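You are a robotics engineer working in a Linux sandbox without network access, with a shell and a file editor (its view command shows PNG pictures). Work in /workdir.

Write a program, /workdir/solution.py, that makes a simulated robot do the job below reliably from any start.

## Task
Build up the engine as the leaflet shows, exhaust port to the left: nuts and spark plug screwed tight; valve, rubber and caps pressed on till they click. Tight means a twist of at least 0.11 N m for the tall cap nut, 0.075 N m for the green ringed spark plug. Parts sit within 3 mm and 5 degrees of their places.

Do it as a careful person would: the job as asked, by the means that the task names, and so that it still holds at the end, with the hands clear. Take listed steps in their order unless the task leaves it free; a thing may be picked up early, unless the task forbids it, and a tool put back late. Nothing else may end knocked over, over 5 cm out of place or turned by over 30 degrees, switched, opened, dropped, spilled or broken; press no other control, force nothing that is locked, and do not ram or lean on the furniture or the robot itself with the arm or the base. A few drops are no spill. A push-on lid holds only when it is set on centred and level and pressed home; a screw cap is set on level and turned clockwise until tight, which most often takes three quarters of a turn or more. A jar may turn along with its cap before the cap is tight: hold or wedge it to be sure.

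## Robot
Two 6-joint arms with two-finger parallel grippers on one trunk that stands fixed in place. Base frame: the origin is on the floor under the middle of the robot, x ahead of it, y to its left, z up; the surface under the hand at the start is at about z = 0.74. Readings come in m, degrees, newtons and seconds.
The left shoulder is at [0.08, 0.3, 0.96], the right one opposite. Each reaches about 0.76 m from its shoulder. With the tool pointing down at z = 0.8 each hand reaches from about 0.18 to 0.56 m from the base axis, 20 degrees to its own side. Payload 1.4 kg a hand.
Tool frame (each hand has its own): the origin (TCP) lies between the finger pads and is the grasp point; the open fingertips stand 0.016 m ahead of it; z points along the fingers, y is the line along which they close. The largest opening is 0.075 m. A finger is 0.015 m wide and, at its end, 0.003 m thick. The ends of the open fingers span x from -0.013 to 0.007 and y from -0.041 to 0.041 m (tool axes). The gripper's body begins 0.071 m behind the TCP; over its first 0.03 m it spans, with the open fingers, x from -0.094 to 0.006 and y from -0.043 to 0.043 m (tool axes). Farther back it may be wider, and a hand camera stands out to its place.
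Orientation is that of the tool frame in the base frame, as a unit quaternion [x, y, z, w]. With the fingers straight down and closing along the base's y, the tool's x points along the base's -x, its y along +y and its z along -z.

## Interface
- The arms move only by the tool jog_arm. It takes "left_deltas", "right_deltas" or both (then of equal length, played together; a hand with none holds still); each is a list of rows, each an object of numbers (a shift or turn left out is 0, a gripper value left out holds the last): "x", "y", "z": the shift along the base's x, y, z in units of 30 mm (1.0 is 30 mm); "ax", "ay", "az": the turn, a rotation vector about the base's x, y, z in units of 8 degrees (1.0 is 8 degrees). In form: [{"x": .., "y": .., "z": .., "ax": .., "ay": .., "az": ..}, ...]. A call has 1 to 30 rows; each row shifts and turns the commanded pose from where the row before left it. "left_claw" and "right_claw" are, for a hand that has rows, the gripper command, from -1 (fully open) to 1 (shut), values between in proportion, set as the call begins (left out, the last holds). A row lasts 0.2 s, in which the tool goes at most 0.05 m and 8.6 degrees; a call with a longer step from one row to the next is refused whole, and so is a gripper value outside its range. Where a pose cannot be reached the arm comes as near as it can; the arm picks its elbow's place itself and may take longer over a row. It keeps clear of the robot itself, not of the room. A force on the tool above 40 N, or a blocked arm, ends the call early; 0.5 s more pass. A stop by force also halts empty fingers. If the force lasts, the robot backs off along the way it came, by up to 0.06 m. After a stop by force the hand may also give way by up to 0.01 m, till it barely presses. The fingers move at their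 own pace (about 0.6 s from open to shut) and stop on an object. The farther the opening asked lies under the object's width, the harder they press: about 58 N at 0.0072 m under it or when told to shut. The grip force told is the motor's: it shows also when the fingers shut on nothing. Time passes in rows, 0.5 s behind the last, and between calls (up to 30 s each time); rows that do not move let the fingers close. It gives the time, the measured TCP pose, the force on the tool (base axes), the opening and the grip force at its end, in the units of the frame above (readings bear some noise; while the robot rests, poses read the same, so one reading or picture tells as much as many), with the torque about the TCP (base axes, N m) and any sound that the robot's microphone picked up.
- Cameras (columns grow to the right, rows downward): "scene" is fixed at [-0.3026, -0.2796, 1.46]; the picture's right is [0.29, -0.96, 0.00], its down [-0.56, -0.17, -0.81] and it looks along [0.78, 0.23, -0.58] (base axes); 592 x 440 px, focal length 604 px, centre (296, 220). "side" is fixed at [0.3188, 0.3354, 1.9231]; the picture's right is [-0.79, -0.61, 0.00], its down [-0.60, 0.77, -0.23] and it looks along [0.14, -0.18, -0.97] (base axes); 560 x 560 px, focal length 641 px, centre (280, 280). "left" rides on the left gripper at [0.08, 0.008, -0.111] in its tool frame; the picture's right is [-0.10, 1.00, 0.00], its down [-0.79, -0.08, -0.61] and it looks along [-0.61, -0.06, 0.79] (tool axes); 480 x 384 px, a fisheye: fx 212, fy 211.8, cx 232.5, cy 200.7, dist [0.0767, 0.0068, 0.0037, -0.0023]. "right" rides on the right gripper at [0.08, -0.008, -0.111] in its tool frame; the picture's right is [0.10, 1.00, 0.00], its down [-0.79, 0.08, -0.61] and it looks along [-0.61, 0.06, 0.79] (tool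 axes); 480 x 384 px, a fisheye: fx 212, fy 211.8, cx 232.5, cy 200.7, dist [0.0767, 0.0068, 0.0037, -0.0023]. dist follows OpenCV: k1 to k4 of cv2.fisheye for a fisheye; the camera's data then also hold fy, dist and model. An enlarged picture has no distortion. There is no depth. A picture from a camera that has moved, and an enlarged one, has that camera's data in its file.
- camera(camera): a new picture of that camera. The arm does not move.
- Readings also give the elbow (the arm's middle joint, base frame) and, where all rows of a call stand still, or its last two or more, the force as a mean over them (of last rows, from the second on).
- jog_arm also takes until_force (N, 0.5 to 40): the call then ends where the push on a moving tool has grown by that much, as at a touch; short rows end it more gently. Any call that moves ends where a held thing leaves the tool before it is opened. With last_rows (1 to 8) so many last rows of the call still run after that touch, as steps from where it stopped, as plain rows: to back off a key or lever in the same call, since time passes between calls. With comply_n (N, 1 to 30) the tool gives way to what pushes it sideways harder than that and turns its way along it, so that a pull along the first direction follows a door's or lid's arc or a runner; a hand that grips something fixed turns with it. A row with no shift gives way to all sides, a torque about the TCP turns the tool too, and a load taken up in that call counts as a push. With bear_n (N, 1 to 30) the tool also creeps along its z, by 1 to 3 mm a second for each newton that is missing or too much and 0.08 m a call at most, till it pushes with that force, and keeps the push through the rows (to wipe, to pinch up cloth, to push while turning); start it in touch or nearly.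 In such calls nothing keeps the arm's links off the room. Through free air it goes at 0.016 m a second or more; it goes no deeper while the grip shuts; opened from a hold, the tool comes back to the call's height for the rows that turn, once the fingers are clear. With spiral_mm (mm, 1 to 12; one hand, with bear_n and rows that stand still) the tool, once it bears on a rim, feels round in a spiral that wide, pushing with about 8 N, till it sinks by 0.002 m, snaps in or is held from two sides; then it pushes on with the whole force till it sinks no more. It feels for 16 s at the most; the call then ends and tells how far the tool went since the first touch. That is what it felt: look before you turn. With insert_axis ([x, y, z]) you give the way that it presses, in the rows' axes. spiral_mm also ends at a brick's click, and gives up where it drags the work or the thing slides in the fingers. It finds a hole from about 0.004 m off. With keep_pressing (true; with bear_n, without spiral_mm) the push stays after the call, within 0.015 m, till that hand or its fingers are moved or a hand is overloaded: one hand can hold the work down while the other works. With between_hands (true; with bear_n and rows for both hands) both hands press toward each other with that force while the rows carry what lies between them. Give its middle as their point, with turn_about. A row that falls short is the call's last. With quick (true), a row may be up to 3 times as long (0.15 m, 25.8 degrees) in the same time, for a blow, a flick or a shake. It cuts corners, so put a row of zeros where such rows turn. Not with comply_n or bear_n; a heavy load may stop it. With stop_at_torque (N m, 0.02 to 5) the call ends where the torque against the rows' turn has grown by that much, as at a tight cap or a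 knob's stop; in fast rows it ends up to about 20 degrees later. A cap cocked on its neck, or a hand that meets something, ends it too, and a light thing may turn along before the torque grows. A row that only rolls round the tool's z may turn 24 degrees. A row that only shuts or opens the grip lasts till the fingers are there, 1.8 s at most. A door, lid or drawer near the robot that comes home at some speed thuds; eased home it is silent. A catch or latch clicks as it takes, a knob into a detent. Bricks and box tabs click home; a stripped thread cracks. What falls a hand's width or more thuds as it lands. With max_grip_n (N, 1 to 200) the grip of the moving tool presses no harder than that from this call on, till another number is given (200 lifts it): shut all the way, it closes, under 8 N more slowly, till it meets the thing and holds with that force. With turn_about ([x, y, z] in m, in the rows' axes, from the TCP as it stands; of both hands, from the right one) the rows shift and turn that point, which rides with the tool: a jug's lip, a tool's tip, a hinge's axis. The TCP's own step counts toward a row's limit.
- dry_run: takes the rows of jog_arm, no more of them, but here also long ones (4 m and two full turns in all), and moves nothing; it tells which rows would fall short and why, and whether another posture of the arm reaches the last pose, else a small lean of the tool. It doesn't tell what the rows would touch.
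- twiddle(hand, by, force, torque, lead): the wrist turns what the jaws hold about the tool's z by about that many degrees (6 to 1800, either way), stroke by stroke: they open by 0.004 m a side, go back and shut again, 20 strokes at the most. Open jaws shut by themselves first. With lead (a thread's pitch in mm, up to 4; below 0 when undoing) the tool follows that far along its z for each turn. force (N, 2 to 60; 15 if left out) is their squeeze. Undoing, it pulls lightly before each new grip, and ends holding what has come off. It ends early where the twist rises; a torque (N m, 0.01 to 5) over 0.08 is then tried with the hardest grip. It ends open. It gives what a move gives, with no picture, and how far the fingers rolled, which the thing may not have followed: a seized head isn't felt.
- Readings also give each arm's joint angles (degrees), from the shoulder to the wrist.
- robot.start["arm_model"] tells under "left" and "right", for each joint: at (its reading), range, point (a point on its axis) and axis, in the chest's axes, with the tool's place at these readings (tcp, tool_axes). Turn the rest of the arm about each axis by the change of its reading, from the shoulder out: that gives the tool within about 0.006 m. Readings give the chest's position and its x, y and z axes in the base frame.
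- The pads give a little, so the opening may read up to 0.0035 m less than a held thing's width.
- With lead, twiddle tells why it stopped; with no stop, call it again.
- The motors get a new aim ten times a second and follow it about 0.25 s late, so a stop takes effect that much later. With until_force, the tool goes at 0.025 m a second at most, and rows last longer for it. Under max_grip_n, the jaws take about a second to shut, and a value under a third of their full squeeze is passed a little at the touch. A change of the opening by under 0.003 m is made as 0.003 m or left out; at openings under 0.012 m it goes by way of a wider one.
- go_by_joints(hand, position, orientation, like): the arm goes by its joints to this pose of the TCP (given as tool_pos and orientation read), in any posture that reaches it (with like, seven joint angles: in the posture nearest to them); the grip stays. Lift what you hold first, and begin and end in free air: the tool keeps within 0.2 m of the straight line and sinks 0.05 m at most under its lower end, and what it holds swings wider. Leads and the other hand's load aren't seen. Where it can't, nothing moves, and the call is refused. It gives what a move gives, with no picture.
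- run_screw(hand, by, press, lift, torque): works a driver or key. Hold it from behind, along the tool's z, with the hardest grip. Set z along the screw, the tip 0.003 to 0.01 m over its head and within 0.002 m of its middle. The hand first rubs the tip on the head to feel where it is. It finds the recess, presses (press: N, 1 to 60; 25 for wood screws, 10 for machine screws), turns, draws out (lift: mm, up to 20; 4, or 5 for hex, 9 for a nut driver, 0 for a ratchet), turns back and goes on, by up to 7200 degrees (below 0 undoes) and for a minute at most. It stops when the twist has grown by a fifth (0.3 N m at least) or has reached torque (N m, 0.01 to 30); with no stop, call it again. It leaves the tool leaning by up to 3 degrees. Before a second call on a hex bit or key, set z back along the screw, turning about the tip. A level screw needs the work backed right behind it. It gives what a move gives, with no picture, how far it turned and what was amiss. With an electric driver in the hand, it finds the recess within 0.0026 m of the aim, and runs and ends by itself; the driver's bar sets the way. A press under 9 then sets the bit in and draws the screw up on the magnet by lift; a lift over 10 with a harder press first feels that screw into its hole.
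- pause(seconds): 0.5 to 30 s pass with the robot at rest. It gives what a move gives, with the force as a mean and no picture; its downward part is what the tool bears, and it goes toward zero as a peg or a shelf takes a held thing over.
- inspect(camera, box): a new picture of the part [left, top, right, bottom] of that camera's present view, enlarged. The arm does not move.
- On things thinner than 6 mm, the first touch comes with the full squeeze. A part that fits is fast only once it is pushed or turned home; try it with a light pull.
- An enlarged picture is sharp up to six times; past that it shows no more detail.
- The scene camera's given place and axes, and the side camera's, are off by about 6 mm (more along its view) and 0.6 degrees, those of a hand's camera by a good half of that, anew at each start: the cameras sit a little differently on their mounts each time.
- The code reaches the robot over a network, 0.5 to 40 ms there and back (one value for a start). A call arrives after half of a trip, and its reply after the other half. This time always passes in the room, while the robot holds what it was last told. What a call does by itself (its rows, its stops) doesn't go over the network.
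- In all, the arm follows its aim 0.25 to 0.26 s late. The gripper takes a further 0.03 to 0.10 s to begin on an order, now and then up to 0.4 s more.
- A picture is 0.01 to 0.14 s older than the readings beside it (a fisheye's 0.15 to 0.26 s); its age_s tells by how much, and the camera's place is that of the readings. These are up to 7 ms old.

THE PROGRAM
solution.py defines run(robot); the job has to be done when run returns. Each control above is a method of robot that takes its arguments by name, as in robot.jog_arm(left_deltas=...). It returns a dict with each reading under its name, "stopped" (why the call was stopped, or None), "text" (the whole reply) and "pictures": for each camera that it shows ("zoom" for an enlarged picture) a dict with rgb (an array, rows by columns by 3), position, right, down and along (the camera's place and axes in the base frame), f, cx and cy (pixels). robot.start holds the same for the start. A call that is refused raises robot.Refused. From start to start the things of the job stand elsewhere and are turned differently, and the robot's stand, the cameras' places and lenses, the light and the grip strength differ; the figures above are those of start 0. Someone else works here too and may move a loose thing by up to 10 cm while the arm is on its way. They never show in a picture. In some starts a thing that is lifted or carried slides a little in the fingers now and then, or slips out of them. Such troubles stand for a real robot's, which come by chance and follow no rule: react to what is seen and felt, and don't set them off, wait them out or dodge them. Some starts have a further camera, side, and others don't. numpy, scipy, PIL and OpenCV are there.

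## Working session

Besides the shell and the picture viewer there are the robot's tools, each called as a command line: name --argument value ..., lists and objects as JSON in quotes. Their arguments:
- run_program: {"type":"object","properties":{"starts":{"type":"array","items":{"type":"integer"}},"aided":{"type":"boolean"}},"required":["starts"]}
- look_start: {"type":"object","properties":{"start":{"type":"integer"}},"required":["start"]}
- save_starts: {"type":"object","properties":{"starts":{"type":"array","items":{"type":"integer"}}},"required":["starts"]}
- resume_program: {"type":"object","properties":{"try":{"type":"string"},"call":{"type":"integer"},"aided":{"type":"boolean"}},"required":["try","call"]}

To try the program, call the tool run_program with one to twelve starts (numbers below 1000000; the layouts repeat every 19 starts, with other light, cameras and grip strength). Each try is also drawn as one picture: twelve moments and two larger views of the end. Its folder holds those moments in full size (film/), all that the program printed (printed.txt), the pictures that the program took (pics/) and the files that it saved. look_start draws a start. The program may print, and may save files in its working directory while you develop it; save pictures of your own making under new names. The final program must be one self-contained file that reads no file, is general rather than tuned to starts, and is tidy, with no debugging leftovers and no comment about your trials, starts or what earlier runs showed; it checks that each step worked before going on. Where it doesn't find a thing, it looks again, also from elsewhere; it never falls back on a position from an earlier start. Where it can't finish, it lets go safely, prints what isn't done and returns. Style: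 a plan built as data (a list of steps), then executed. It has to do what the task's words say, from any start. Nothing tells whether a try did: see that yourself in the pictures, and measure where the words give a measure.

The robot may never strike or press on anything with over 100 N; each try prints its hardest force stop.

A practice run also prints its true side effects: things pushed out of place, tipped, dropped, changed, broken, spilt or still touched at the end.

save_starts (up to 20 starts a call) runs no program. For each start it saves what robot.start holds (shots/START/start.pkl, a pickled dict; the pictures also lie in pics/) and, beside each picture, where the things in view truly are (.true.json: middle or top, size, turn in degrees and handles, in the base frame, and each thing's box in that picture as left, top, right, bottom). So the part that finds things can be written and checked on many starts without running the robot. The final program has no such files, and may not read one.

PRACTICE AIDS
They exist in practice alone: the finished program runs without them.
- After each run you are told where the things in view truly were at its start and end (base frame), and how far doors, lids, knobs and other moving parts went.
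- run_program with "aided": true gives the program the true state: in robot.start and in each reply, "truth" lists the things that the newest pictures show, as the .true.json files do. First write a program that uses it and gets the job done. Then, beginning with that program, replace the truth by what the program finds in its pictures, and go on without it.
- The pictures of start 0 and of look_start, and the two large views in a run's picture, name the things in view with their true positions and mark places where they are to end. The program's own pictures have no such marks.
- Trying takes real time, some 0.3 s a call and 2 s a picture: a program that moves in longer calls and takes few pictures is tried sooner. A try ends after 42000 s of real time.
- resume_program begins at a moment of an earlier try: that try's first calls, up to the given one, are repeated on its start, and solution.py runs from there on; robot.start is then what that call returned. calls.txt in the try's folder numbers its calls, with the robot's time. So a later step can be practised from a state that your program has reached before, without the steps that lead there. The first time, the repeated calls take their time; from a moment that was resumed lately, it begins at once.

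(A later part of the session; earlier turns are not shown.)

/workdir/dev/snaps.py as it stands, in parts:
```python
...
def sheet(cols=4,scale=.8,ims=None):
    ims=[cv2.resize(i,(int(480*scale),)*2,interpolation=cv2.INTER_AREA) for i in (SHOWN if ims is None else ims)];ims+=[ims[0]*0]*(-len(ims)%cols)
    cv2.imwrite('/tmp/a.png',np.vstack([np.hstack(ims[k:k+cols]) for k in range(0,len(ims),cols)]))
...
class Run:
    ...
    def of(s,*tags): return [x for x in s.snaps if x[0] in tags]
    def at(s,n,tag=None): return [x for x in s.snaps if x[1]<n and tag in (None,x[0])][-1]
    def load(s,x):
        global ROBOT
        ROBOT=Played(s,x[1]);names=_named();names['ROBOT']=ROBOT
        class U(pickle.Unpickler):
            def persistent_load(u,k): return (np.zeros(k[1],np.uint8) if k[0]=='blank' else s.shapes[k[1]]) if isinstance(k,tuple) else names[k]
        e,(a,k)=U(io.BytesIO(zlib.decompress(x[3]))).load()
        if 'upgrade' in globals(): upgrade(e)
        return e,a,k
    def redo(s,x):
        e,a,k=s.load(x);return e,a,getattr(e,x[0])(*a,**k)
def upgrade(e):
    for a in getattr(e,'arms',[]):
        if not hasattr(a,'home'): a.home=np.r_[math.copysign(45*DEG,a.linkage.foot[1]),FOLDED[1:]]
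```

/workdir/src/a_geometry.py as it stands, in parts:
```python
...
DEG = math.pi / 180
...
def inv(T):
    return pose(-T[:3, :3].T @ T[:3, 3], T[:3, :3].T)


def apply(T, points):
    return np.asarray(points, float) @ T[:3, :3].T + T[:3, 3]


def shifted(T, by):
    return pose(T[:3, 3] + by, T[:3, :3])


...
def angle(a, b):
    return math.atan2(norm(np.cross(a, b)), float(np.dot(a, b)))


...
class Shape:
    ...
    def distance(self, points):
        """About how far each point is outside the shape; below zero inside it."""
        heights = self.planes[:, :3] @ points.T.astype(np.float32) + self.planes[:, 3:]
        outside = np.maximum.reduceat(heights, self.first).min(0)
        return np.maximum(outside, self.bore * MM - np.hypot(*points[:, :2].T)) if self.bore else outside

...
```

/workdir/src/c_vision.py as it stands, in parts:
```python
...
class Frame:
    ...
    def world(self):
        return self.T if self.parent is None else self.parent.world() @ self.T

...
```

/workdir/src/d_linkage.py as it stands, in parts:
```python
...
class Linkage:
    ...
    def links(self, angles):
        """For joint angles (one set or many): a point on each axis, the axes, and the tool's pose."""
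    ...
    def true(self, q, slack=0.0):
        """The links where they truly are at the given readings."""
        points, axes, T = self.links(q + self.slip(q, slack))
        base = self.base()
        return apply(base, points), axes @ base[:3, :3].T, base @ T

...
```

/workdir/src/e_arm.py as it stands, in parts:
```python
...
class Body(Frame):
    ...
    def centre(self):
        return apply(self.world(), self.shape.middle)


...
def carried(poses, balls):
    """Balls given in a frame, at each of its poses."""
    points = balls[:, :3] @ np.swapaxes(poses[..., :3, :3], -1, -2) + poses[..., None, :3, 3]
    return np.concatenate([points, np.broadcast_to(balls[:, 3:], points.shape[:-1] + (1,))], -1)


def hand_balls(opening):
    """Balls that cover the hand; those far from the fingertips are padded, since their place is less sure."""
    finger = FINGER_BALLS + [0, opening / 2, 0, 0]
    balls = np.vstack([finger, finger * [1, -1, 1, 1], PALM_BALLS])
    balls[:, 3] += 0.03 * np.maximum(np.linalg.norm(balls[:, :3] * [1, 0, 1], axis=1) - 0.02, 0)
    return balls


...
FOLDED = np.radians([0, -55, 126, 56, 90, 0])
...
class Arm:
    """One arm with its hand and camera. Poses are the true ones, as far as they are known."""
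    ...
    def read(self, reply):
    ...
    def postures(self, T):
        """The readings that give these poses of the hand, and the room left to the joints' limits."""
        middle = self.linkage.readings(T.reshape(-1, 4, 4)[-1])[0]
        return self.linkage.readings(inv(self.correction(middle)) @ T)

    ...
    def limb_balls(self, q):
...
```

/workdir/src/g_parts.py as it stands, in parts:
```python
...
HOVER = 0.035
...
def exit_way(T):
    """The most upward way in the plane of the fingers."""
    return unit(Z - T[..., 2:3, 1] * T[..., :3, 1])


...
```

```bash
cd /workdir/dev; cat > /tmp/q.py <<'E'
exec(open('/workdir/dev/snaps.py').read())
R=Run('073_start54')
np.set_printoptions(precision=3,suppress=True,linewidth=200)
for n in (540,541):
    k,r=R.replies[n];print(n,r['stopped'],'\n',[l for l in r['text'].split('\n') if not l.startswith(('right_','left_'))])
e,a,k=R.load(R.at(537,'moves'))
print(e.engine.T)
for b in e.room.bodies: print(b.name,b.centre(),apply(inv(e.engine.T),b.centre())*1000,round(angle(b.world()[:3,2],Z)/DEG),getattr(b,'fitted',None))
E
python3 /tmp/q.py; grep -n -i "dowel\|sleeve" ../runs/073_start54/*.json ../runs/073_start54/*.txt -l; ls ../runs/073_start54 | head -30
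```

```text
540 stopped in row 4 (left hand): the force on the tool passed its limit at 65 N (the readings are from after the stop); the commanded pose is now the measured one 
 ['t: 554.6', "left joints allow a turn about the tool's z of: [10.0, -10.0]", 'chest position: [-0.0, 0.0001, 0.9601]', 'chest axes: [[1.0, 0.0, 0.0], [0.0, 1.0, 0.0], [0.0, 0.0, 1.0]]', 'stops so far: 3, the hardest at 65 N', 'stopped in row 4 (left hand): the force on the tool passed its limit at 65 N (the readings are from after the stop); the commanded pose is now the measured one']
541 None 
 ['t: 556.1', "left joints allow a turn about the tool's z of: [10.0, 0.0]", 'chest position: [-0.0, 0.0001, 0.9601]', 'chest axes: [[1.0, 0.0, 0.0], [0.0, 1.0, 0.0], [0.0, 0.0, 1.0]]', 'stops so far: 3, the hardest at 65 N']
[[ 0.007  1.     0.     0.417]
 [-1.     0.007  0.    -0.035]
 [ 0.     0.     1.     0.74 ]
 [ 0.     0.     0.     1.   ]]
engine [ 0.418 -0.09   0.832] [55.1 -0.  92.1] 0 None
block [ 0.43  -0.366  0.754] [330.83    9.993  14.   ] 0 False
board [ 0.26  -0.046  0.747] [   9.606 -157.4      7.5  ] 0 False
base gasket [0.258 0.168 0.755] [-204.552 -158.321   14.826] 0 False
head gasket [0.273 0.29  0.755] [-325.938 -142.502   15.1  ] 1 False
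rack [0.264 0.228 0.747] [-264.911 -151.625    7.   ] 0 False
barrel [0.418 0.133 0.777] [-167.853    1.286   37.248] 0 False
head [0.418 0.293 0.756] [-328.372    2.829   16.441] 1 False
leaflet [0.664 0.2   0.873] [-233.801  247.89   133.154] 0 False
washer [ 0.237 -0.022  0.756] [ -14.264 -180.11    16.264] 0 False
washer [ 0.237 -0.072  0.756] [  35.761 -180.252   16.291] 0 False
washer [0.237 0.028 0.756] [ -64.325 -179.995   16.249] 0 False
washer [ 0.237 -0.122  0.756] [  85.589 -181.089   16.411] 0 False
plug cap [ 0.285 -0.27   0.751] [ 233.494 -133.817   10.512] 90 False
plug [ 0.507 -0.194  0.753] [159.216  88.742  12.681] 106 False
nut [ 0.325 -0.063  0.746] [ 27.279 -92.457   6.456] 90 False
nut [ 0.307 -0.132  0.755] [  95.703 -111.072   14.566] 90 False
nut [ 0.277 -0.098  0.755] [  61.507 -141.216   14.699] 90 False
nut [0.325 0.048 0.747] [-84.081 -91.842   6.544] 90 False
oil cap [ 0.407 -0.175  0.83 ] [140.08  -11.977  89.903] 0 True
valve [ 0.418 -0.121  0.824] [86.091  0.087 84.007] 0 True
rubber [ 0.418 -0.121  0.851] [ 86.012  -0.073 111.007] 0 True
dowel [ 0.447 -0.064  0.835] [29.074 29.264 95.   ] 0 True
dowel [0.465 0.012 0.754] [-47.185  48.156  13.721] 0 False
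../runs/073_start54/log.txt
../runs/073_start54/printed.txt
calls.txt
ck_1041.7_936.pkl
ck_1107.7_1003.pkl
ck_1107.7_1005.pkl
ck_126.2_133.pkl
ck_1308.3_1149.pkl
ck_1308.3_1151.pkl
ck_1424.6_1269.pkl
ck_1424.6_1271.pkl
ck_1504.7_1345.pkl
ck_1504.7_1347.pkl
ck_1560.3_1395.pkl
ck_1560.3_1397.pkl
ck_1625.7_1454.pkl
ck_1625.7_1456.pkl
ck_1725.9_1537.pkl
ck_1725.9_1539.pkl
ck_1786.2_1588.pkl
ck_1786.2_1590.pkl
ck_1855.0_1642.pkl
ck_229.2_205.pkl
ck_2299.4_1849.pkl
ck_2427.1_1940.pkl
ck_249.2_222.pkl
ck_2800.7_2121.pkl
ck_2949.9_2213.pkl
ck_317.1_291.pkl
ck_317.1_293.pkl
ck_3277.0_2357.pkl
ck_3423.4_2431.pklgrep: ../runs/073_start54/*.json: No such file or directory
```

View /tmp/a.png

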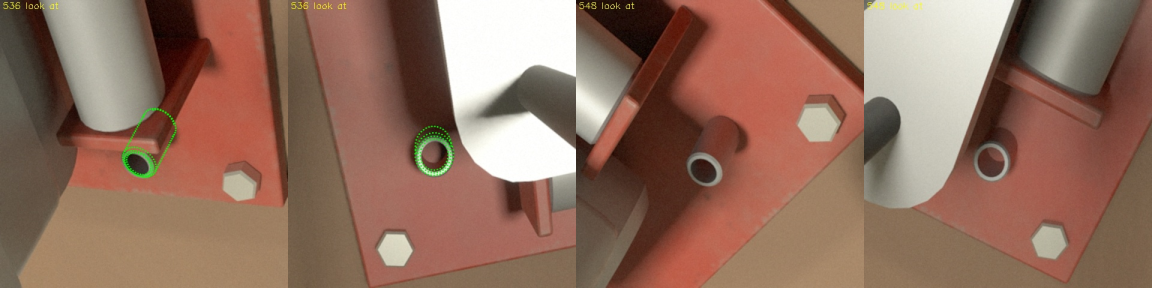

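```bash
cd /workdir/dev; cat > /tmp/q.py <<'E'
exec(open('/workdir/dev/snaps.py').read())
def trace(*a): pass
R=Run('073_start54')
np.set_printoptions(precision=3,suppress=True,linewidth=200)
e,a,r=R.redo(R.at(537,'moves'))
m=r[0][0];arm=m.arm;part=a[1]
way=exit_way(part.T@m.grasp)
def rep(q,tag):
    balls=hand_balls(0.0242);H=carried(arm.linkage.true(q)[2],balls);L=arm.limb_balls(q)
    out=[]
    for nm,B in (('hand',H),('limb',L)):
        for b in e.room.bodies:
            d=b.shape.distance(apply(inv(b.world()),B[:,:3]))-B[:,3];k=d.argmin()
            if d[k]<.02: out.append((nm,b.name,round(d[k]*1000,1),k,(balls[k]*1000).round().tolist() if nm=='hand' else '',(apply(inv(e.engine.T),B[k,:3])*1000).round().tolist()))
    print(tag,(q/DEG).round(1),arm.linkage.true(q)[2][:3,3],arm.linkage.links(q)[2][:3,3]);[print('    ',o) for o in out]
for h in (0.08,HOVER,0): rep(arm.postures(shifted(part.T@m.grasp,h*way))[0],h)
for n in (539,540,541,542):
    arm.read(R.replies[n][1]);rep(arm.q,n)
E
python3 /tmp/q.py; grep -n "PALM_BALLS\b.*=\|FINGER_BALLS.*=" -A6 ../src/b_shapes.py | head -60; grep -n "def engine_shape" -A45 ../src/b_shapes.py
```

```text
0.08 [-22.8  67.9  35.1  81.  141.  101.2] [0.47  0.02  0.843] [0.491 0.008 0.85 ]
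     ('hand', 'engine', np.float64(5.5), np.int64(148), [-7.0, -12.0, 16.0, 0.0], [-47.0, 34.0, 97.0])
0.035 [-22.9  69.5  42.2  72.2 141.  101.1] [0.47  0.02  0.798] [0.491 0.007 0.805]
     ('hand', 'engine', np.float64(6.0), np.int64(266), [-88.0, -23.0, -50.0, 11.0], [-48.0, 22.0, 157.0])
0 [-22.9  72.4  44.6  66.9 141.  101. ] [0.47  0.02  0.763] [0.491 0.007 0.77 ]
     ('hand', 'engine', np.float64(2.6), np.int64(1), [6.0, 15.0, 16.0, 0.0], [-41.0, 62.0, 8.0])
     ('hand', 'barrel', np.float64(10.1), np.int64(269), [-4.0, -28.0, -60.0, 11.0], [-105.0, 50.0, 66.0])
     ('hand', 'leaflet', np.float64(11.6), np.int64(310), [88.0, 0.0, -121.0, 25.0], [-184.0, 128.0, 39.0])
     ('hand', 'dowel', np.float64(6.9), np.int64(0), [6.0, 12.0, 16.0, 0.0], [-42.0, 59.0, 8.0])
539 [-22.9  60.1  34.8  78.8 140.8 100.1] [0.487 0.011 0.91 ] [0.508 0.001 0.92 ]
     ('hand', 'engine', np.float64(18.2), np.int64(218), [-30.0, -18.0, -16.0, 4.0], [-49.0, 45.0, 200.0])
540 [-22.9  69.1  34.2  78.2 141.2 100.7] [0.479 0.015 0.836] [0.501 0.003 0.844]
     ('hand', 'engine', np.float64(1.2), np.int64(266), [-88.0, -23.0, -50.0, 11.0], [-44.0, 28.0, 194.0])
541 [-22.9  68.8  29.5  75.3 141.1 100.8] [0.505 0.004 0.86 ] [ 0.526 -0.008  0.87 ]
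     ('hand', 'engine', np.float64(10.3), np.int64(265), [-74.0, -28.0, -50.0, 10.0], [-48.0, 44.0, 202.0])
542 [-22.9  70.4  26.6  73.5 141.1 100.9] [ 0.518 -0.002  0.86 ] [ 0.539 -0.013  0.871]
     ('hand', 'engine', np.float64(14.2), np.int64(267), [-88.0, -28.0, -50.0, 11.0], [-37.0, 46.0, 209.0])
256:FINGER_BALLS = finger_balls()
257:PALM_BALLS = np.array([(x, y, -74, 14) for x in (-84, -64, -44, -24, -4) for y in (-32, -11, 11, 32)]
258-                      + [(-43.5, 0, z, 32) for z in (-100, -125, -150, -175)] + [(-80, 0, -95, 18)]
259-                      + [(x, 0, -124, 10) for x in (0, 18, 36, 54, 70)] + [(88, 0, -121, 21)]) * MM
260-FINGERS, PALM, CAMERA = {side: finger_shape(side) for side in (1, -1)}, palm_shape(), camera_shape()
261-
262-
7:def engine_shape():
8-    s = Shape(2.5)
9-    s.plank(269.5, 149.3, 0, 5.6, "red", at(55.1))
10-    for x, y in itertools.product((-69, 179.2), (-64, 64)):
11-        s.prism(polygon(5.5, 6), 5.6, 10.1, "grey", at(x, y), loops=(1,), uprights=False)
12-    s.slab(86.2, 86.2, 12, 84, DECK, "grey", loops=(1,))
13-    s.box((-39, -39, 10), (39, 39, 84), "grey")
14-    s.ring(26.6, DECK)
15-    for x, y in STUDS:
16-        s.lathe([(3.2, DECK), (3.2, 167.7)], "black", at(x, y), rings=(1,))
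17-        s.lathe([(3.35, 167.7), (3.35, STUD_TOP)], "grey", at(x, y), rings=(1,))
18-    for x, y in STUDS[:2]:
19-        s.ring(5.65, DECK, at(x, y))
20-    s.lathe([(21.1, 96), (21.1, 130.5), (19.6, 132.2)], "grey", rings=(1, 2))
21-    for z in (128, 126.4, 124.4, 122.7):
22-        s.ring(21.1, z)
23-    s.slab(48, 52.1, 6, 72, 86.2, "grey", at(86), loops=())
24-    s.loop(rounded(48, 52.1, 6), 88, at(86))
25-    s.loop(rounded(28.4, 36.5, 0), 88, at(86))
26-    s.loop(rounded(26.8, 34.8, 0), 87, at(86))
27-    s.lathe([(13.45, 78), (13.45, 86.2)], "grey", at(140, -12), rings=())
28-    s.ring(13.45, 88, at(140, -12))
29-    s.ring(8.15, 87.7, at(140, -12))
30-    s.lathe([(30.1, -42.2), (34.1, -38.2), (34.1, 38.2), (30.1, 42.2)], "grey", at(128, 0, 42, Y))
31-    s.lathe([(34.9, 43.4), (34.9, 51.9), (29, 58)], "black", at(0, 0, 42.9, -Y))
32-    s.solid(np.vstack([level(polygon(r, 12), z) for r, z in ((26, 42), (26, 51), (9, 56))]), "black", at(128, 0, 42, -Y))
33-    s.box((0, -26, 10), (110, 26, 72), "grey")
34-    s.box((-40, -40, 10), (128, 40, 62), "grey")
35-    for x in (-49, 167):
36-        s.box((x - 14, -34, 6), (x + 14, 24, 36), "grey")
37-    return s.finish()
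38-
39-
40-def stud_tips_shape():
41-    s = Shape(0.8)
42-    for x, y in STUDS:
43-        s.lathe([(3.35, 170), (3.35, STUD_TOP)], "grey", at(x, y), rings=(1,))
44-    return s.finish()
45-
46-
47-def hexagon(across):
48-    return polygon(across / math.sqrt(3), 6)
49-
50-
51-def oil_cap_shape():
52-    s = Shape(1.0)
```

```bash
cd /workdir; ls shots | tr '\n' ' '; echo; python3 - <<'E'
import json,glob,numpy as np
for s in range(19):
    f=sorted(glob.glob(f'/workdir/shots/{s}/pics/*.true.json'))
    seen={}
    for g in f:
        d=json.load(open(g))
        for t in (d if isinstance(d,list) else d.get('things',d)):
            if 'dowel' in t['name'] or 'sleeve' in t['name']: seen[t['name']]=t
    if s==0: print(seen)
    print(s,[(np.round(t.get('middle',t.get('top')),3).tolist()) for t in seen.values()])
E
grep -n "found\b" runs/073_start54/log.txt | head -3 | cut -c1-1200; grep -n "dowel" runs/073_start54/log.txt | cut -c1-200 | head -40
```

```text
0 1 10 11 12 13 14 15 16 17 18 19 2 20 21 22 23 24 25 26 27 28 29 3 30 31 32 33 34 35 36 37 4 5 6 7 8 9 
{'hollow dowel': {'name': 'hollow dowel', 'centre': [0.577, -0.137, 0.748], 'size': [0.01, 0.01, 0.016], 'yaw': -74.0, 'tilt': 0, 'foot_top_z': [0.74, 0.756], 'box': [323, 145, 329, 153]}}
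3:found [('block', [331.0, 11.0, 14.0], 0, 1.18), ('board', [11.0, -153.0, 7.0], 0, 1.08), ('base gasket', [-205.0, -158.0, 15.0], 0, 1.1), ('head gasket', [-326.0, -143.0, 15.0], 1, 1.08), ('rack', [-264.0, -152.0, 7.0], 0, 0.94), ('barrel', [-168.0, 1.0, 37.0], 0, 1.2), ('head', [-328.0, 3.0, 16.0], 1, 1.13), ('leaflet', [-234.0, 248.0, 133.0], 0, 1.12), ('washer', [-14.0, -180.0, 16.0], 0, 1.16), ('washer', [36.0, -180.0, 16.0], 0, 1.15), ('washer', [-64.0, -180.0, 16.0], 0, 1.13), ('oil cap', [210.0, 101.0, 12.0], 0, 1.12), ('washer', [86.0, -181.0, 16.0], 0, 1.03), ('plug cap', [233.0, -134.0, 11.0], 90, 1.26), ('rubber', [221.0, 13.0, 15.0], 0, 1.17), ('valve', [273.0, 122.0, 15.0], 52, 1.12), ('plug', [159.0, 89.0, 13.0], 106, 0.98), ('nut', [27.0, -92.0, 6.0], 90, 1.2), ('nut', [96.0, -111.0, 15.0], 90, 1.13), ('nut', [62.0, -141.0, 15.0], 90, 1.11), ('dowel', [-110.0, -226.0, 8.0], 1, 1.1), ('nut', [-84.0, -92.0, 7.0], 90, 1.06), ('dowel', [-45.0, 48.0, 14.0], 0, 1.0)]
317:dowel: no dowel is to be found
321:dowel: no dowel is to be found
3:found [('block', [331.0, 11.0, 14.0], 0, 1.18), ('board', [11.0, -153.0, 7.0], 0, 1.08), ('base gasket', [-205.0, -158.0, 15.0], 0, 1.1), ('head gasket', [-326.0, -143.0, 15.0], 1, 1.08), ('rack', [
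185:377 look at dowel [(array([-0.97,  0.82,  0.23, -0.43,  0.31, -0.01]), 0.82)]
186:377 plan dowel 3.97 [('right', 'hold 12 lean -24', 'skew 0', 24, [0.03, 0.03, 0.09], 1.0)]
188:383 examine dowel 0.69 [-1.57 -1.29 -0.42  1.84  2.35  9.29]
189:385 examine dowel 0.90 [ -0.27   1.56   0.58  -1.27  -2.26 -12.82]
190:387 examine dowel 0.89 [-0.52  0.36  0.54 -0.13 -0.22 11.93]
195:392 load dowel 0.87 82 [ -2.79   0.05  -1.91  -0.05 -10.36  -0.08] opening 8.60
196:395 load dowel 0.87 83 [-0.01  0.1  -0.38 -0.24 -0.68 -0.36] opening 8.60
200:400 load dowel 0.87 84 [ 0.11  0.02 -0.17 -0.05 -0.06 -0.08] opening 8.60
220:425 load dowel 0.88 82 [-0.61  0.62 -0.7  -1.33 -3.12 -2.12] opening 8.60
260:470 load dowel 0.88 86 [ 2.34  0.1   0.96 -0.28  9.11 -0.3 ] opening 8.60
290:CK call 505 t 502 cpu 71 placed dowel
292:507 locate dowel [0.81 0.8  0.87 0.83] [ 0.48 -0.71  7.52 -3.24 -2.53 -0.  ]
307:527 locate dowel [0.9  0.79 0.7  0.39] [ 0.26 -0.07  0.32 -0.25 -2.26 -0.02]
309:CK call 527 t 531 cpu 72 done 4 dowel
310:536 look at dowel [(array([-0.11,  1.86,  0.07,  0.01, -0.13,  0.06]), 0.85)]
311:536 plan dowel 2.99 [('left', 'hold 24 lean 48', 'skew 0', 24, [-0.03, -0.03, 0.09], 1.0)]
312:dowel: the left arm was stopped: stopped in row 4 (left hand): the force on the tool passed its limit at 65 N (the readings are from after the stop); the commanded pose is now the measured one
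314:548 look at dowel []
315:625 look at dowel []
316:664 look at dowel []
317:dowel: no dowel is to be found
319:703 look at dowel []
320:755 look at dowel []
321:dowel: no dowel is to be found
323:879 look at dowel []
324:936 look at dowel []
325:dowel: no dowel is to be found
327:FAILED [(4, 'dowel')]
2141:END 19 [(4, 'dowel')]Traceback (most recent call last):
  File "<stdin>", line 10, in <module>
    return _wrapfunc(a, 'round', decimals=decimals, out=out)
    return _wrapit(obj, method, *args, **kwds)
    result = getattr(arr, method)(*args, **kwds)
TypeError: unsupported operand type(s) for *: 'NoneType' and 'float'
```

```bash
cd /workdir/dev; cat > /tmp/q.py <<'E'
exec(open('/workdir/dev/snaps.py').read())
R=Run('073_start54')
np.set_printoptions(precision=2,suppress=True,linewidth=200)
def trace(*a): print(*[np.round(x,2) if isinstance(x,(float,np.floating)) else x for x in a])
for x in R.of('look_at'):
    if 360<x[1]<940:
        print('---',x[1])
        try: R.redo(x)
        except StopIteration as s: print(s)
sheet(6,.6)
E
sed -i 's/arms.,\[\]):$/arms'"'"',[]):/' snaps.py; cat >> snaps.py <<'E'
E
python3 - <<'E'
import re
s=open('/tmp/q.py').read()
s=s.replace("def trace","def upgrade(e):\n    for a in e.arms: a.home=FOLDED\n_f=Arm.follow\nArm.travel=lambda s,g,rest=2: replay(s)\ndef replay(s):\n    while R.replies[ROBOT.n+1][0]!='inspect':\n        ROBOT.n+=1;r=R.replies[ROBOT.n][1]\n        if isinstance(r,dict): s.command=None;s.read(r);s.other.read(r)\nArm.park=lambda s:None\ndef trace",1)
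open('/tmp/q.py','w').write(s)
E
python3 /tmp/q.py 2>&1 | cut -c1-200
```

```text
--- 369
  cand dowel [-111.31 -226.87    8.17] 0.2 True 0.04 0.79 124.5 0.82 4.73
  cand dowel [-111.31 -226.88    8.17] 0.2 True 0.04 0.78 124.5 0.82 4.69
 found dowel [-111.31 -226.87    8.17] 0.2 0.82 True
look at dowel [(array([-1.02,  0.83,  0.24, -0.4 ,  0.33,  0.01]), 0.82)]
--- 527
  cand dowel [-46.76  48.09  13.68] 0.45 True 0.05 0.71 140.0 0.75 4.07
  cand dowel [-47.3   47.93  13.74] 0.35 True 0.05 0.81 140.0 0.85 5.3
 found dowel [-47.3   47.93  13.74] 0.35 0.85 True
look at dowel [(array([-0.34,  1.97,  0.09,  0.05, -0.09,  0.04]), 0.85)]
--- 541
  cand dowel [-45.63  48.44  13.78] 0.26 True -0.26 0.62 148.0 0.65 2.15
look at dowel []
--- 619
  cand dowel [-46.14  48.5   13.54] 1.09 True 0.02 0.7 124.5 0.73 3.65
  cand dowel [-42.29  33.51  13.66] 0.14 True 0.07 0.52 21.5 0.55 1.04
  cand dowel [-39.29  35.91  10.65] 89.85 True 0.01 0.82 10.0 0.6 1.65
  cand dowel [-39.01  35.98  10.61] 90.11 True 0.0 0.86 9.0 0.59 1.68
look at dowel []
--- 657
  cand dowel [-17.17 326.36   4.99] 89.9 True 0.29 0.24 136.5 0.33 -0.67
  cand dowel [-20.69 326.75   4.96] 89.83 True 0.35 0.31 129.0 0.41 0.33
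  cand dowel [-20.88 326.92   4.89] 90.27 True 0.34 0.31 129.0 0.41 0.31
look at dowel []
--- 696
  cand dowel [-46.23  48.61  13.57] 0.39 True -0.01 0.71 129.5 0.74 3.84
  cand dowel [-41.52  34.7   13.56] 0.32 True 0.08 0.47 27.0 0.53 0.89
  cand dowel [-38.3   36.46  10.66] 89.83 True 0.02 0.84 10.0 0.6 1.73
  cand dowel [-38.19  36.5   10.62] 90.11 True 0.0 0.84 10.0 0.6 1.7
 found dowel [-46.23  48.61  13.57] 0.39 0.74 True
look at dowel []
--- 749
  cand dowel [-45.83  48.34  13.53] 0.13 True 0.05 0.57 119.5 0.61 2.33
  cand dowel [-45.81  48.36  13.56] 0.33 True 0.05 0.56 119.0 0.6 2.15
  cand dowel [-38.85  35.78  10.66] 89.85 True -0.02 0.9 9.0 0.6 1.74
  cand dowel [-38.57  35.87  10.62] 90.1 True -0.05 0.87 9.0 0.6 1.55
look at dowel []
--- 872
  cand dowel [149.24 121.45   4.92] 90.07 True -0.69 0.07 109.0 0.1 -5.17
look at dowel []
--- 928
  cand dowel [-45.92  48.35  13.57] 0.83 True 0.08 0.65 126.5 0.69 3.29
  cand dowel [-45.9   48.29  13.57] 0.95 True 0.08 0.6 127.5 0.64 2.75
  cand dowel [-40.66  34.03  10.76] 89.8 True 0.06 0.76 9.0 0.59 1.58
  cand dowel [-41.33  33.9   10.74] 90.0 True 0.12 0.81 14.5 0.64 2.21
look at dowel []
--- 936
  cand base gasket [-207.66 -159.41   14.91] 0.4 True 0.35 1.0 200.0 1.1 9.82
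  cand base gasket [-207.76 -155.52   28.7 ] 0.27 True 0.11 0.28 200.0 0.34 -1.02
  cand base gasket [-207.68 -159.41   14.91] 0.4 True 0.35 1.0 200.0 1.1 9.82
 found base gasket [-207.66 -159.41   14.91] 0.4 1.1 True
look at base gasket [(array([-1.11,  3.1 ,  0.08,  0.21,  0.25,  0.29]), 1.1)]
```

```bash
cd /workdir; cat src/c_vision.py; grep -n "def dowel_shape" -A10 src/b_shapes.py; grep -n "look at" runs/073_start*/log.txt | grep "\[\]" | cut -c1-80 | awk -F: '{print $1, $3}' | sed 's/runs.073_start//; s/.log.txt//' | tr '\n' ';'
```

```text
# ---------------------------------------------------------------- fitting shapes to pictures

class Frame:
    """A pose within a parent frame, with what is known of it before a fit."""

    fuzz = 0.05  # by how many pixels its outline may seem too large or too small

    def __init__(self, T, parent=None, shape=None):
        self.T, self.parent, self.shape = T.copy(), parent, shape
        self.prior, self.info, self.spread = self.T, np.zeros((6, 6)), np.zeros((6, 6))

    def world(self):
        return self.T if self.parent is None else self.parent.world() @ self.T

    def chain(self):
        return [self] + ([] if self.parent is None else self.parent.chain())

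    def doubt(self, shift, turn_by, axes=None):
        """Take the pose as known to these standard deviations, along its own axes or the given ones."""
        sigma = np.r_[np.broadcast_to(shift, 3), np.broadcast_to(turn_by, 3)]
        R = np.eye(3) if axes is None else axes.T @ self.world()[:3, :3]
        both = np.kron(np.eye(2), R)
        self.prior, self.info = self.T.copy(), both.T @ np.diag(sigma ** -2.0) @ both
        return self


def tint(rgb):
    """Redness, yellowness and brightness, all as logarithms."""
    r, g, b = np.moveaxis(np.log(np.asarray(rgb, np.float32) + 8), -1, 0)
    return np.stack([r - g, g - b, (r + g + b) / 3], -1)


class View:
    """A pinhole picture, taken from a frame whose axes are right, down and along."""

    def __init__(self, picture, frame):
        self.rgb, self.frame = picture["rgb"], frame
        self.f, self.centre = float(picture["f"]), np.array([picture["cx"], picture["cy"]]) - 0.5
        self.size = np.array(self.rgb.shape[1::-1])
        self.maps, self.covers = {}, []

    @property
    @functools.lru_cache(maxsize=6)
    def soft(self):
        return cv2.GaussianBlur(self.rgb.astype(np.float32), (0, 0), 0.7)

    def eye(self):
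        return self.frame.world()[:3, 3]

    def project(self, points):
        p = apply(inv(self.frame.world()), points)
        return p[..., :2] / np.maximum(p[..., 2:], 1e-3) * self.f + self.centre

    def inside(self, pixels, border=3):
        return np.all((pixels >= border) & (pixels < self.size - 1 - border), axis=-1)

    def tints(self, points, covers):
        """The colours at those of the points that are in sight."""
        points = points[self.inside(self.project(points))]
        columns, rows = np.round(self.project(points[unhidden(self.eye(), points, covers)])).astype(int).T
        return tint(self.soft[rows, columns])

    def ray(self, pixels):
        flat = (np.asarray(pixels, float) - self.centre) / self.f
        return unit(np.concatenate([flat, np.ones_like(flat[..., :1])], -1)) @ self.frame.world()[:3, :3].T

    def on_level(self, pixels, z):
        ray = self.ray(pixels)
        return self.eye() + ray * (z - self.eye()[2]) / np.minimum(ray[..., 2:], -1e-3)

    def pixel_size(self, point):
        return float(apply(inv(self.frame.world()), point)[2]) / self.f

    def normals(self, points, along):
        """Pixels of edge points, the normals there, and how squarely each edge is seen."""
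        pixels = self.project(points)
        step = self.project(points + along * 1e-4) - pixels
        square = np.linalg.norm(np.cross(unit(points - self.eye()), along), axis=1)
        return pixels, unit(step) @ np.array([[0.0, 1], [-1, 0]]), square

    def steps(self, pixels, normals, reach):
        """The offsets and strengths of colour steps along each normal."""
        offsets = np.arange(-reach - 2, reach + 3, dtype=np.float32)
        profile = 0
        for side in (-1.2, 0, 1.2):
            centre = pixels + side * normals[:, ::-1] * [1, -1]
            grid = (centre[:, None] + offsets[None, :, None] * normals[:, None]).astype(np.float32)
            profile = profile + cv2.remap(self.soft, grid, None, cv2.INTER_LINEAR,
                                          borderMode=cv2.BORDER_REPLICATE) / 3
        change = np.linalg.norm(profile[:, 2:] - profile[:, :-2], axis=2)
        before, peak, after = change[:, :-2], change[:, 1:-1], change[:, 2:]
        is_peak = (peak > before) & (peak >= after)
        exact = offsets[2:-2] + 0.5 * (after - before) / np.maximum(2 * peak - before - after, 1e-3) * is_peak
        contrast = np.maximum(peak - 2.5, 0) / (profile[:, 2:-2].mean(2) + 40)
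        strength = is_peak * contrast / (contrast + 0.06)
        best = np.argsort(-strength, axis=1)[:, :6]
        return np.take_along_axis(exact, best, 1), np.take_along_axis(strength, best, 1)

    def edge_maps(self, shrink):
        """How strongly an edge of each of eight directions lies at or next to each pixel."""
        if shrink not in self.maps:
            small = cv2.resize(self.soft, None, fx=1 / shrink, fy=1 / shrink, interpolation=cv2.INTER_AREA)
            gx, gy = (cv2.Sobel(small, cv2.CV_32F, k, 1 - k) / 4 for k in (1, 0))
            xx, xy, yy = (np.einsum("ijk,ijk->ij", a, b) for a, b in ((gx, gx), (gx, gy), (gy, gy)))
            contrast = np.maximum(np.sqrt(xx + yy) - 3, 0) / (small.mean(2) + 40)
            strength = contrast / (contrast + 0.1) / (xx + yy + 1e-3) ** 3
            maps = []
            for c, s in polygon(1.0, 16)[:8].astype(np.float32):
                response = strength * (c * c * xx + 2 * c * s * xy + s * s * yy) ** 3
                maps.append(cv2.GaussianBlur(response, (0, 0), 0.7))
            self.maps[shrink] = maps
        return self.maps[shrink]


def unhidden(eye, points, covers, owner=None):
    """Which of the points the covering bodies leave in sight."""
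    seen = np.ones(len(points), bool)
    for body in covers:
        if not seen.any():
            break
        back = inv(body.world())
        grow = -0.25 * MM if body is owner else getattr(body, "halo", -0.25 * MM)
        seen[seen] = ~body.shape.hides(apply(back, eye), apply(back, points[seen]), grow)
    return seen


def past_balls(eye, points, balls):
    """Which of the points these balls (rows of x, y, z and radius) leave in sight."""
    rays, ways = unit(points - eye)[:, None], balls[:, :3] - eye
    along = np.maximum(np.sum(rays * ways, -1, keepdims=True), 0)
    return np.all(np.linalg.norm(ways - along * rays, axis=-1) > 1.3 * balls[:, 3], axis=1)


def visible(view, body, covers, most, border=4):
    """The edge points of a body that a view shows: their numbers, points and directions in its frame."""
    T = body.world()
    points, along, exists = body.shape.outline(apply(inv(T), view.eye()))
    pixels, _, square = view.normals(apply(T, points), along @ T[:3, :3].T)
    keep = np.flatnonzero(exists & view.inside(pixels, border) & (square > 0.3))
    keep = keep[thinned(len(keep), 3 * most)]
    covers = [body] + [c for c in dict.fromkeys(view.covers + list(covers)) if c is not body]
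    keep = keep[unhidden(view.eye(), apply(T, points[keep]), covers, body)]
    keep = keep[thinned(len(keep), most)]
    return keep, points[keep], along[keep]


def thinned(count, most):
    return np.sort(np.argsort(np.arange(count) * 0.618034 % 1)[:most])


class Trace:
    """The edges of one body in one view, with the colour steps found near them."""

    def __init__(self, view, body, covers, reach, most):
        self.view, self.body = view, body
        self.numbers, self.points, along = visible(view, body, covers, most)
        T = body.world()
        self.pixels, self.normals, _ = view.normals(apply(T, self.points), along @ T[:3, :3].T)
        self.offsets = self.strengths = np.zeros((0, 1))
        self.swell, self.outward, self.reach = 0.0, np.zeros(0), 4
        if len(self.points):
            grain = view.pixel_size(apply(T, self.points.mean(0)))
            self.reach = int(np.clip(reach / max(grain, 1e-5), 4, 36))
            self.offsets, self.strengths = view.steps(self.pixels, self.normals, self.reach)
            spokes = self.pixels - self.pixels.mean(0)
            self.outward = np.sum(spokes * self.normals, 1) / (np.linalg.norm(spokes, axis=1).mean() + 1)

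    def match(self, sigma):
        """The distance from each edge point to its likeliest step, and the belief in that step."""
        moved = np.sum((self.view.project(apply(self.body.world(), self.points)) - self.pixels) * self.normals, 1)
        errors = self.offsets - (moved + self.swell * self.outward)[:, None]
        belief = self.strengths * np.exp(-0.5 * (errors / sigma) ** 2)
        best = belief.argmax(1)[:, None]
        return np.take_along_axis(errors, best, 1)[:, 0], np.take_along_axis(belief, best, 1)[:, 0]

    def pull(self):
        """The world points, and how a shift of each moves its pixel along the normal."""
        world = apply(self.body.world(), self.points)
        camera = self.view.frame.world()
        p = apply(inv(camera), world)
        slope = np.c_[self.normals, -np.sum(self.normals * p[:, :2], 1) / p[:, 2]] * self.view.f / p[:, 2:]
        return world, slope @ camera[:3, :3].T

    def jacobian(self, free):
        world, slope = self.pull()
        J = np.zeros((len(world), 6 * len(free)))
        for k, frame in enumerate(free):
            sign = (frame in self.body.chain()) - (frame in self.view.frame.chain())
            if sign:
                T = frame.world()
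                J[:, 6 * k:6 * k + 6] = sign * np.c_[slope @ T[:3, :3], np.cross(world - T[:3, 3], slope) @ T[:3, :3]]
        return J


def fit(pairs, free, covers=(), reach=2.5 * MM, most=350):
    """Move the free frames till each (view, body) pair's edges lie on colour steps.

    Gives for each pair the share of its edge points that found a step, and how many there were."""
    size = 6 * len(free)
    for span, finest, shares in ((reach, 1.6, np.linspace(1, 0, 6)), (0, 0.8, (0.6, 0.4, 0.2, 0, 0))):
        traces = [Trace(view, body, covers, span, most) for view, body in pairs]
        for share in shares:
            total = np.diag(np.r_[np.zeros(size), [trace.body.fuzz ** -2 for trace in traces]])
            push = -total @ np.r_[np.zeros(size), [trace.swell for trace in traces]]
            for trace, column in zip(traces, np.eye(len(traces))):
                if len(trace.points):
                    sigma = finest * (0.6 * trace.reach / finest) ** share
                    errors, belief = trace.match(sigma)
                    weight = belief / (belief + 0.25) / max(sigma, 1.0) ** 2 / (1 + len(errors) / 150)
                    J = np.hstack([trace.jacobian(free), np.outer(trace.outward, column)])
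                    total += J.T @ (J * weight[:, None])
                    push += J.T @ (weight * errors)
            for k, frame in enumerate(free):
                own = slice(6 * k, 6 * k + 6)
                total[own, own] += frame.info
                push[own] -= frame.info @ between(frame.prior, frame.T)
            step = np.linalg.solve(total, push)
            for k, frame in enumerate(free):
                frame.T = nudge(frame.T, step[6 * k:6 * k + 6])
            for trace, change in zip(traces, step[size:]):
                trace.swell += change
    spread = np.linalg.inv(total)
    for k, frame in enumerate(free):
        frame.spread = spread[6 * k:6 * k + 6, 6 * k:6 * k + 6]
    return [(float(np.mean(np.minimum(t.match(1.2)[1] / 0.5, 1))) if len(t.points) else 0.0, len(t.points))
            for t in traces]


def overall(results):
    """The match of all the pairs of a fit together."""
    return sum(match * edges for match, edges in results) / (sum(edges for _, edges in results) + 1)


def gather(layers, pixels, reach):
    """The mean of each pixel's layer round that pixel, for every shift up to reach."""
    total = np.zeros((2 * reach + 1,) * 2, np.float32)
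    for layer, (u, v) in zip(layers, np.round(pixels).astype(int).tolist()):
        top, left = max(v - reach, 0), max(u - reach, 0)
        patch = layer[top:max(v + reach + 1, 0), left:max(u + reach + 1, 0)]
        top, left = top - v + reach, left - u + reach
        total[top:top + patch.shape[0], left:left + patch.shape[1]] += patch
    return total / max(len(pixels), 1)


def edge_scores(view, pixels, normals, shrink, reach):
    maps = view.edge_maps(shrink)
    direction = np.round(np.arctan2(normals[:, 1], normals[:, 0]) * 8 / math.pi).astype(int) % 8
    return gather([maps[d] for d in direction], (pixels + 0.5) / shrink - 0.5, reach)


def best_shift(scores, shrink):
    v, u = np.unravel_index(scores.argmax(), scores.shape)
    return float(scores[v, u]), (np.array([u, v]) - len(scores) // 2) * float(shrink)


def guesses(view, body, covers, motions, reach, shrink, keep=1, most=160):
    """Try world motions of a body, each with every small shift in the picture.

    Gives the best ones: the score, the motion, and the turn about the eye that makes the shift."""
    found, T = [], body.world()
    _, points, along = visible(view, body, covers, most, border=-reach * shrink // 2)
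    if len(points) < 8:
        return [(0.0, np.eye(4), np.eye(4))]
    for motion in motions:
        world = apply(motion @ T, points)
        pixels, normals, _ = view.normals(world, along @ (motion @ T)[:3, :3].T)
        score, shift = best_shift(edge_scores(view, pixels, normals, shrink, reach), shrink)
        middle = pixels.mean(0)
        found.append((score, motion, about(view.eye(), swing(view.ray(middle), view.ray(middle + shift)))))
    return sorted(found, key=lambda item: -item[0])[:keep]


def breadth(view, body):
    """The area that a body shows, by the square of its radius. A flat thing seen edge on would match any line."""
    outline = cv2.convexHull(view.project(apply(body.world(), body.shape.corners)).astype(np.float32))
    return cv2.contourArea(outline) * (view.pixel_size(body.centre()) / body.shape.radius) ** 2


def refind(view, body, covers, motions, slack, shift, turn_by, axes):
    """Fit a body that may be off by some slack, or by one of the motions. Gives its match and its edge count.

    Shift and turn_by are the doubts along the axes."""
    start, centre, results = body.T.copy(), body.centre(), []
    pixels = slack / view.pixel_size(centre)
    shrink = max(2, round(pixels / 20))
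    for _, motion, glance in guesses(view, body, covers, motions, max(round(pixels / shrink), 2), shrink, keep=2):
        ray, way = unit(apply(glance @ motion, centre) - view.eye()), centre - view.eye()
        far = np.sum((way @ axes) * (ray @ axes) / np.square(shift)) / np.sum(np.square(ray @ axes / shift))
        body.T = start
        move_frame(body, shifted(motion, view.eye() + far * ray - apply(motion, centre)))
        fit([(view, body)], [body.doubt(shift, turn_by, axes)], covers, reach=2 * MM + body.shape.radius / 20)
        match, edges = fit([(view, body)], [body], covers, MM)[0]
        results.append((match * min(breadth(view, body) / 0.3, 1), edges, body.T.copy()))
    match, edges, body.T = max(results, key=lambda result: result[0])
    return match, edges


def hunt(view, body, covers, pivot, axes, known, enough):
    """Fit a body that has slipped about a pivot from many first guesses, the later ones drawn round the best so far.

    Gives its match; that of its present pose is known."""
    chance, start, best = np.random.default_rng(0), body.T.copy(), (known, body.T.copy())
    for count in range(240):
        body.T = (start if count < 100 or count % 3 == 0 else best[1]).copy()
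        shift, turn_by = chance.normal(0, [[5 * MM, 1.5 * MM, 5 * MM], [5 * DEG, 10 * DEG, 4 * DEG]]) @ axes.T
        move_frame(body, shifted(about(pivot, rot(turn_by)), shift))
        match = refind(view, body, covers, [np.eye(4)], 0.008, np.array([4, 2, 4]) * MM, 4 * DEG, axes)[0]
        best = max(best, (match - 0.5 * norm(gap(start, body.T)[3:]) ** 2, body.T), key=lambda result: result[0])
        if best[0] > enough:
            break
    body.T = best[1]
    trace('hunt', count, best[0], G6(start, body.T))
    return best[0]


def move_frame(frame, motion):
    """Move a frame by a motion given in base axes."""
    frame.T = frame.T @ inv(frame.world()) @ motion @ frame.world()


82:def dowel_shape():
83-    s = Shape(0.8)
84-    s.lathe([(4.3, 0), (5, 0.5), (5, 15.5), (4.3, 16)], "grey")
85-    s.ring(3.65, 0)
86-    s.ring(3.65, 16)
87-    return s.finish()
88-
89-
90-def gasket_shape(width, bore, hole, colour):
91-    s = Shape(2.0)
92-    s.slab(width, width, 12, 0, 1.5, colour)
41 745 look at head gasket [];41 2386 look at plug [];46 273 look at rubber [];50 860 look at washer [];50 1247 look at nut [];50 1548 look at nut [];54 548 look at dowel [];54 625 look at dowel [];54 664 look at dowel [];54 703 look at dowel [];54 755 look at dowel [];54 879 look at dowel [];54 936 look at dowel [];54 1464 look at washer [];58 2108 look at plug [];61 145 look at valve [];71 1987 look at nut [];72 1495 look at nut [];74 161 look at oil cap [];74 183 look at oil cap [];74 232 look at oil cap [];74 287 look at oil cap [];74 339 look at oil cap [];74 387 look at oil cap [];74 408 look at oil cap [];74 445 look at oil cap [];74 488 look at oil cap [];74 507 look at oil cap [];74 556 look at oil cap [];74 599 look at oil cap [];74 1350 look at washer [];74 2601 look at plug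 cap [];
```

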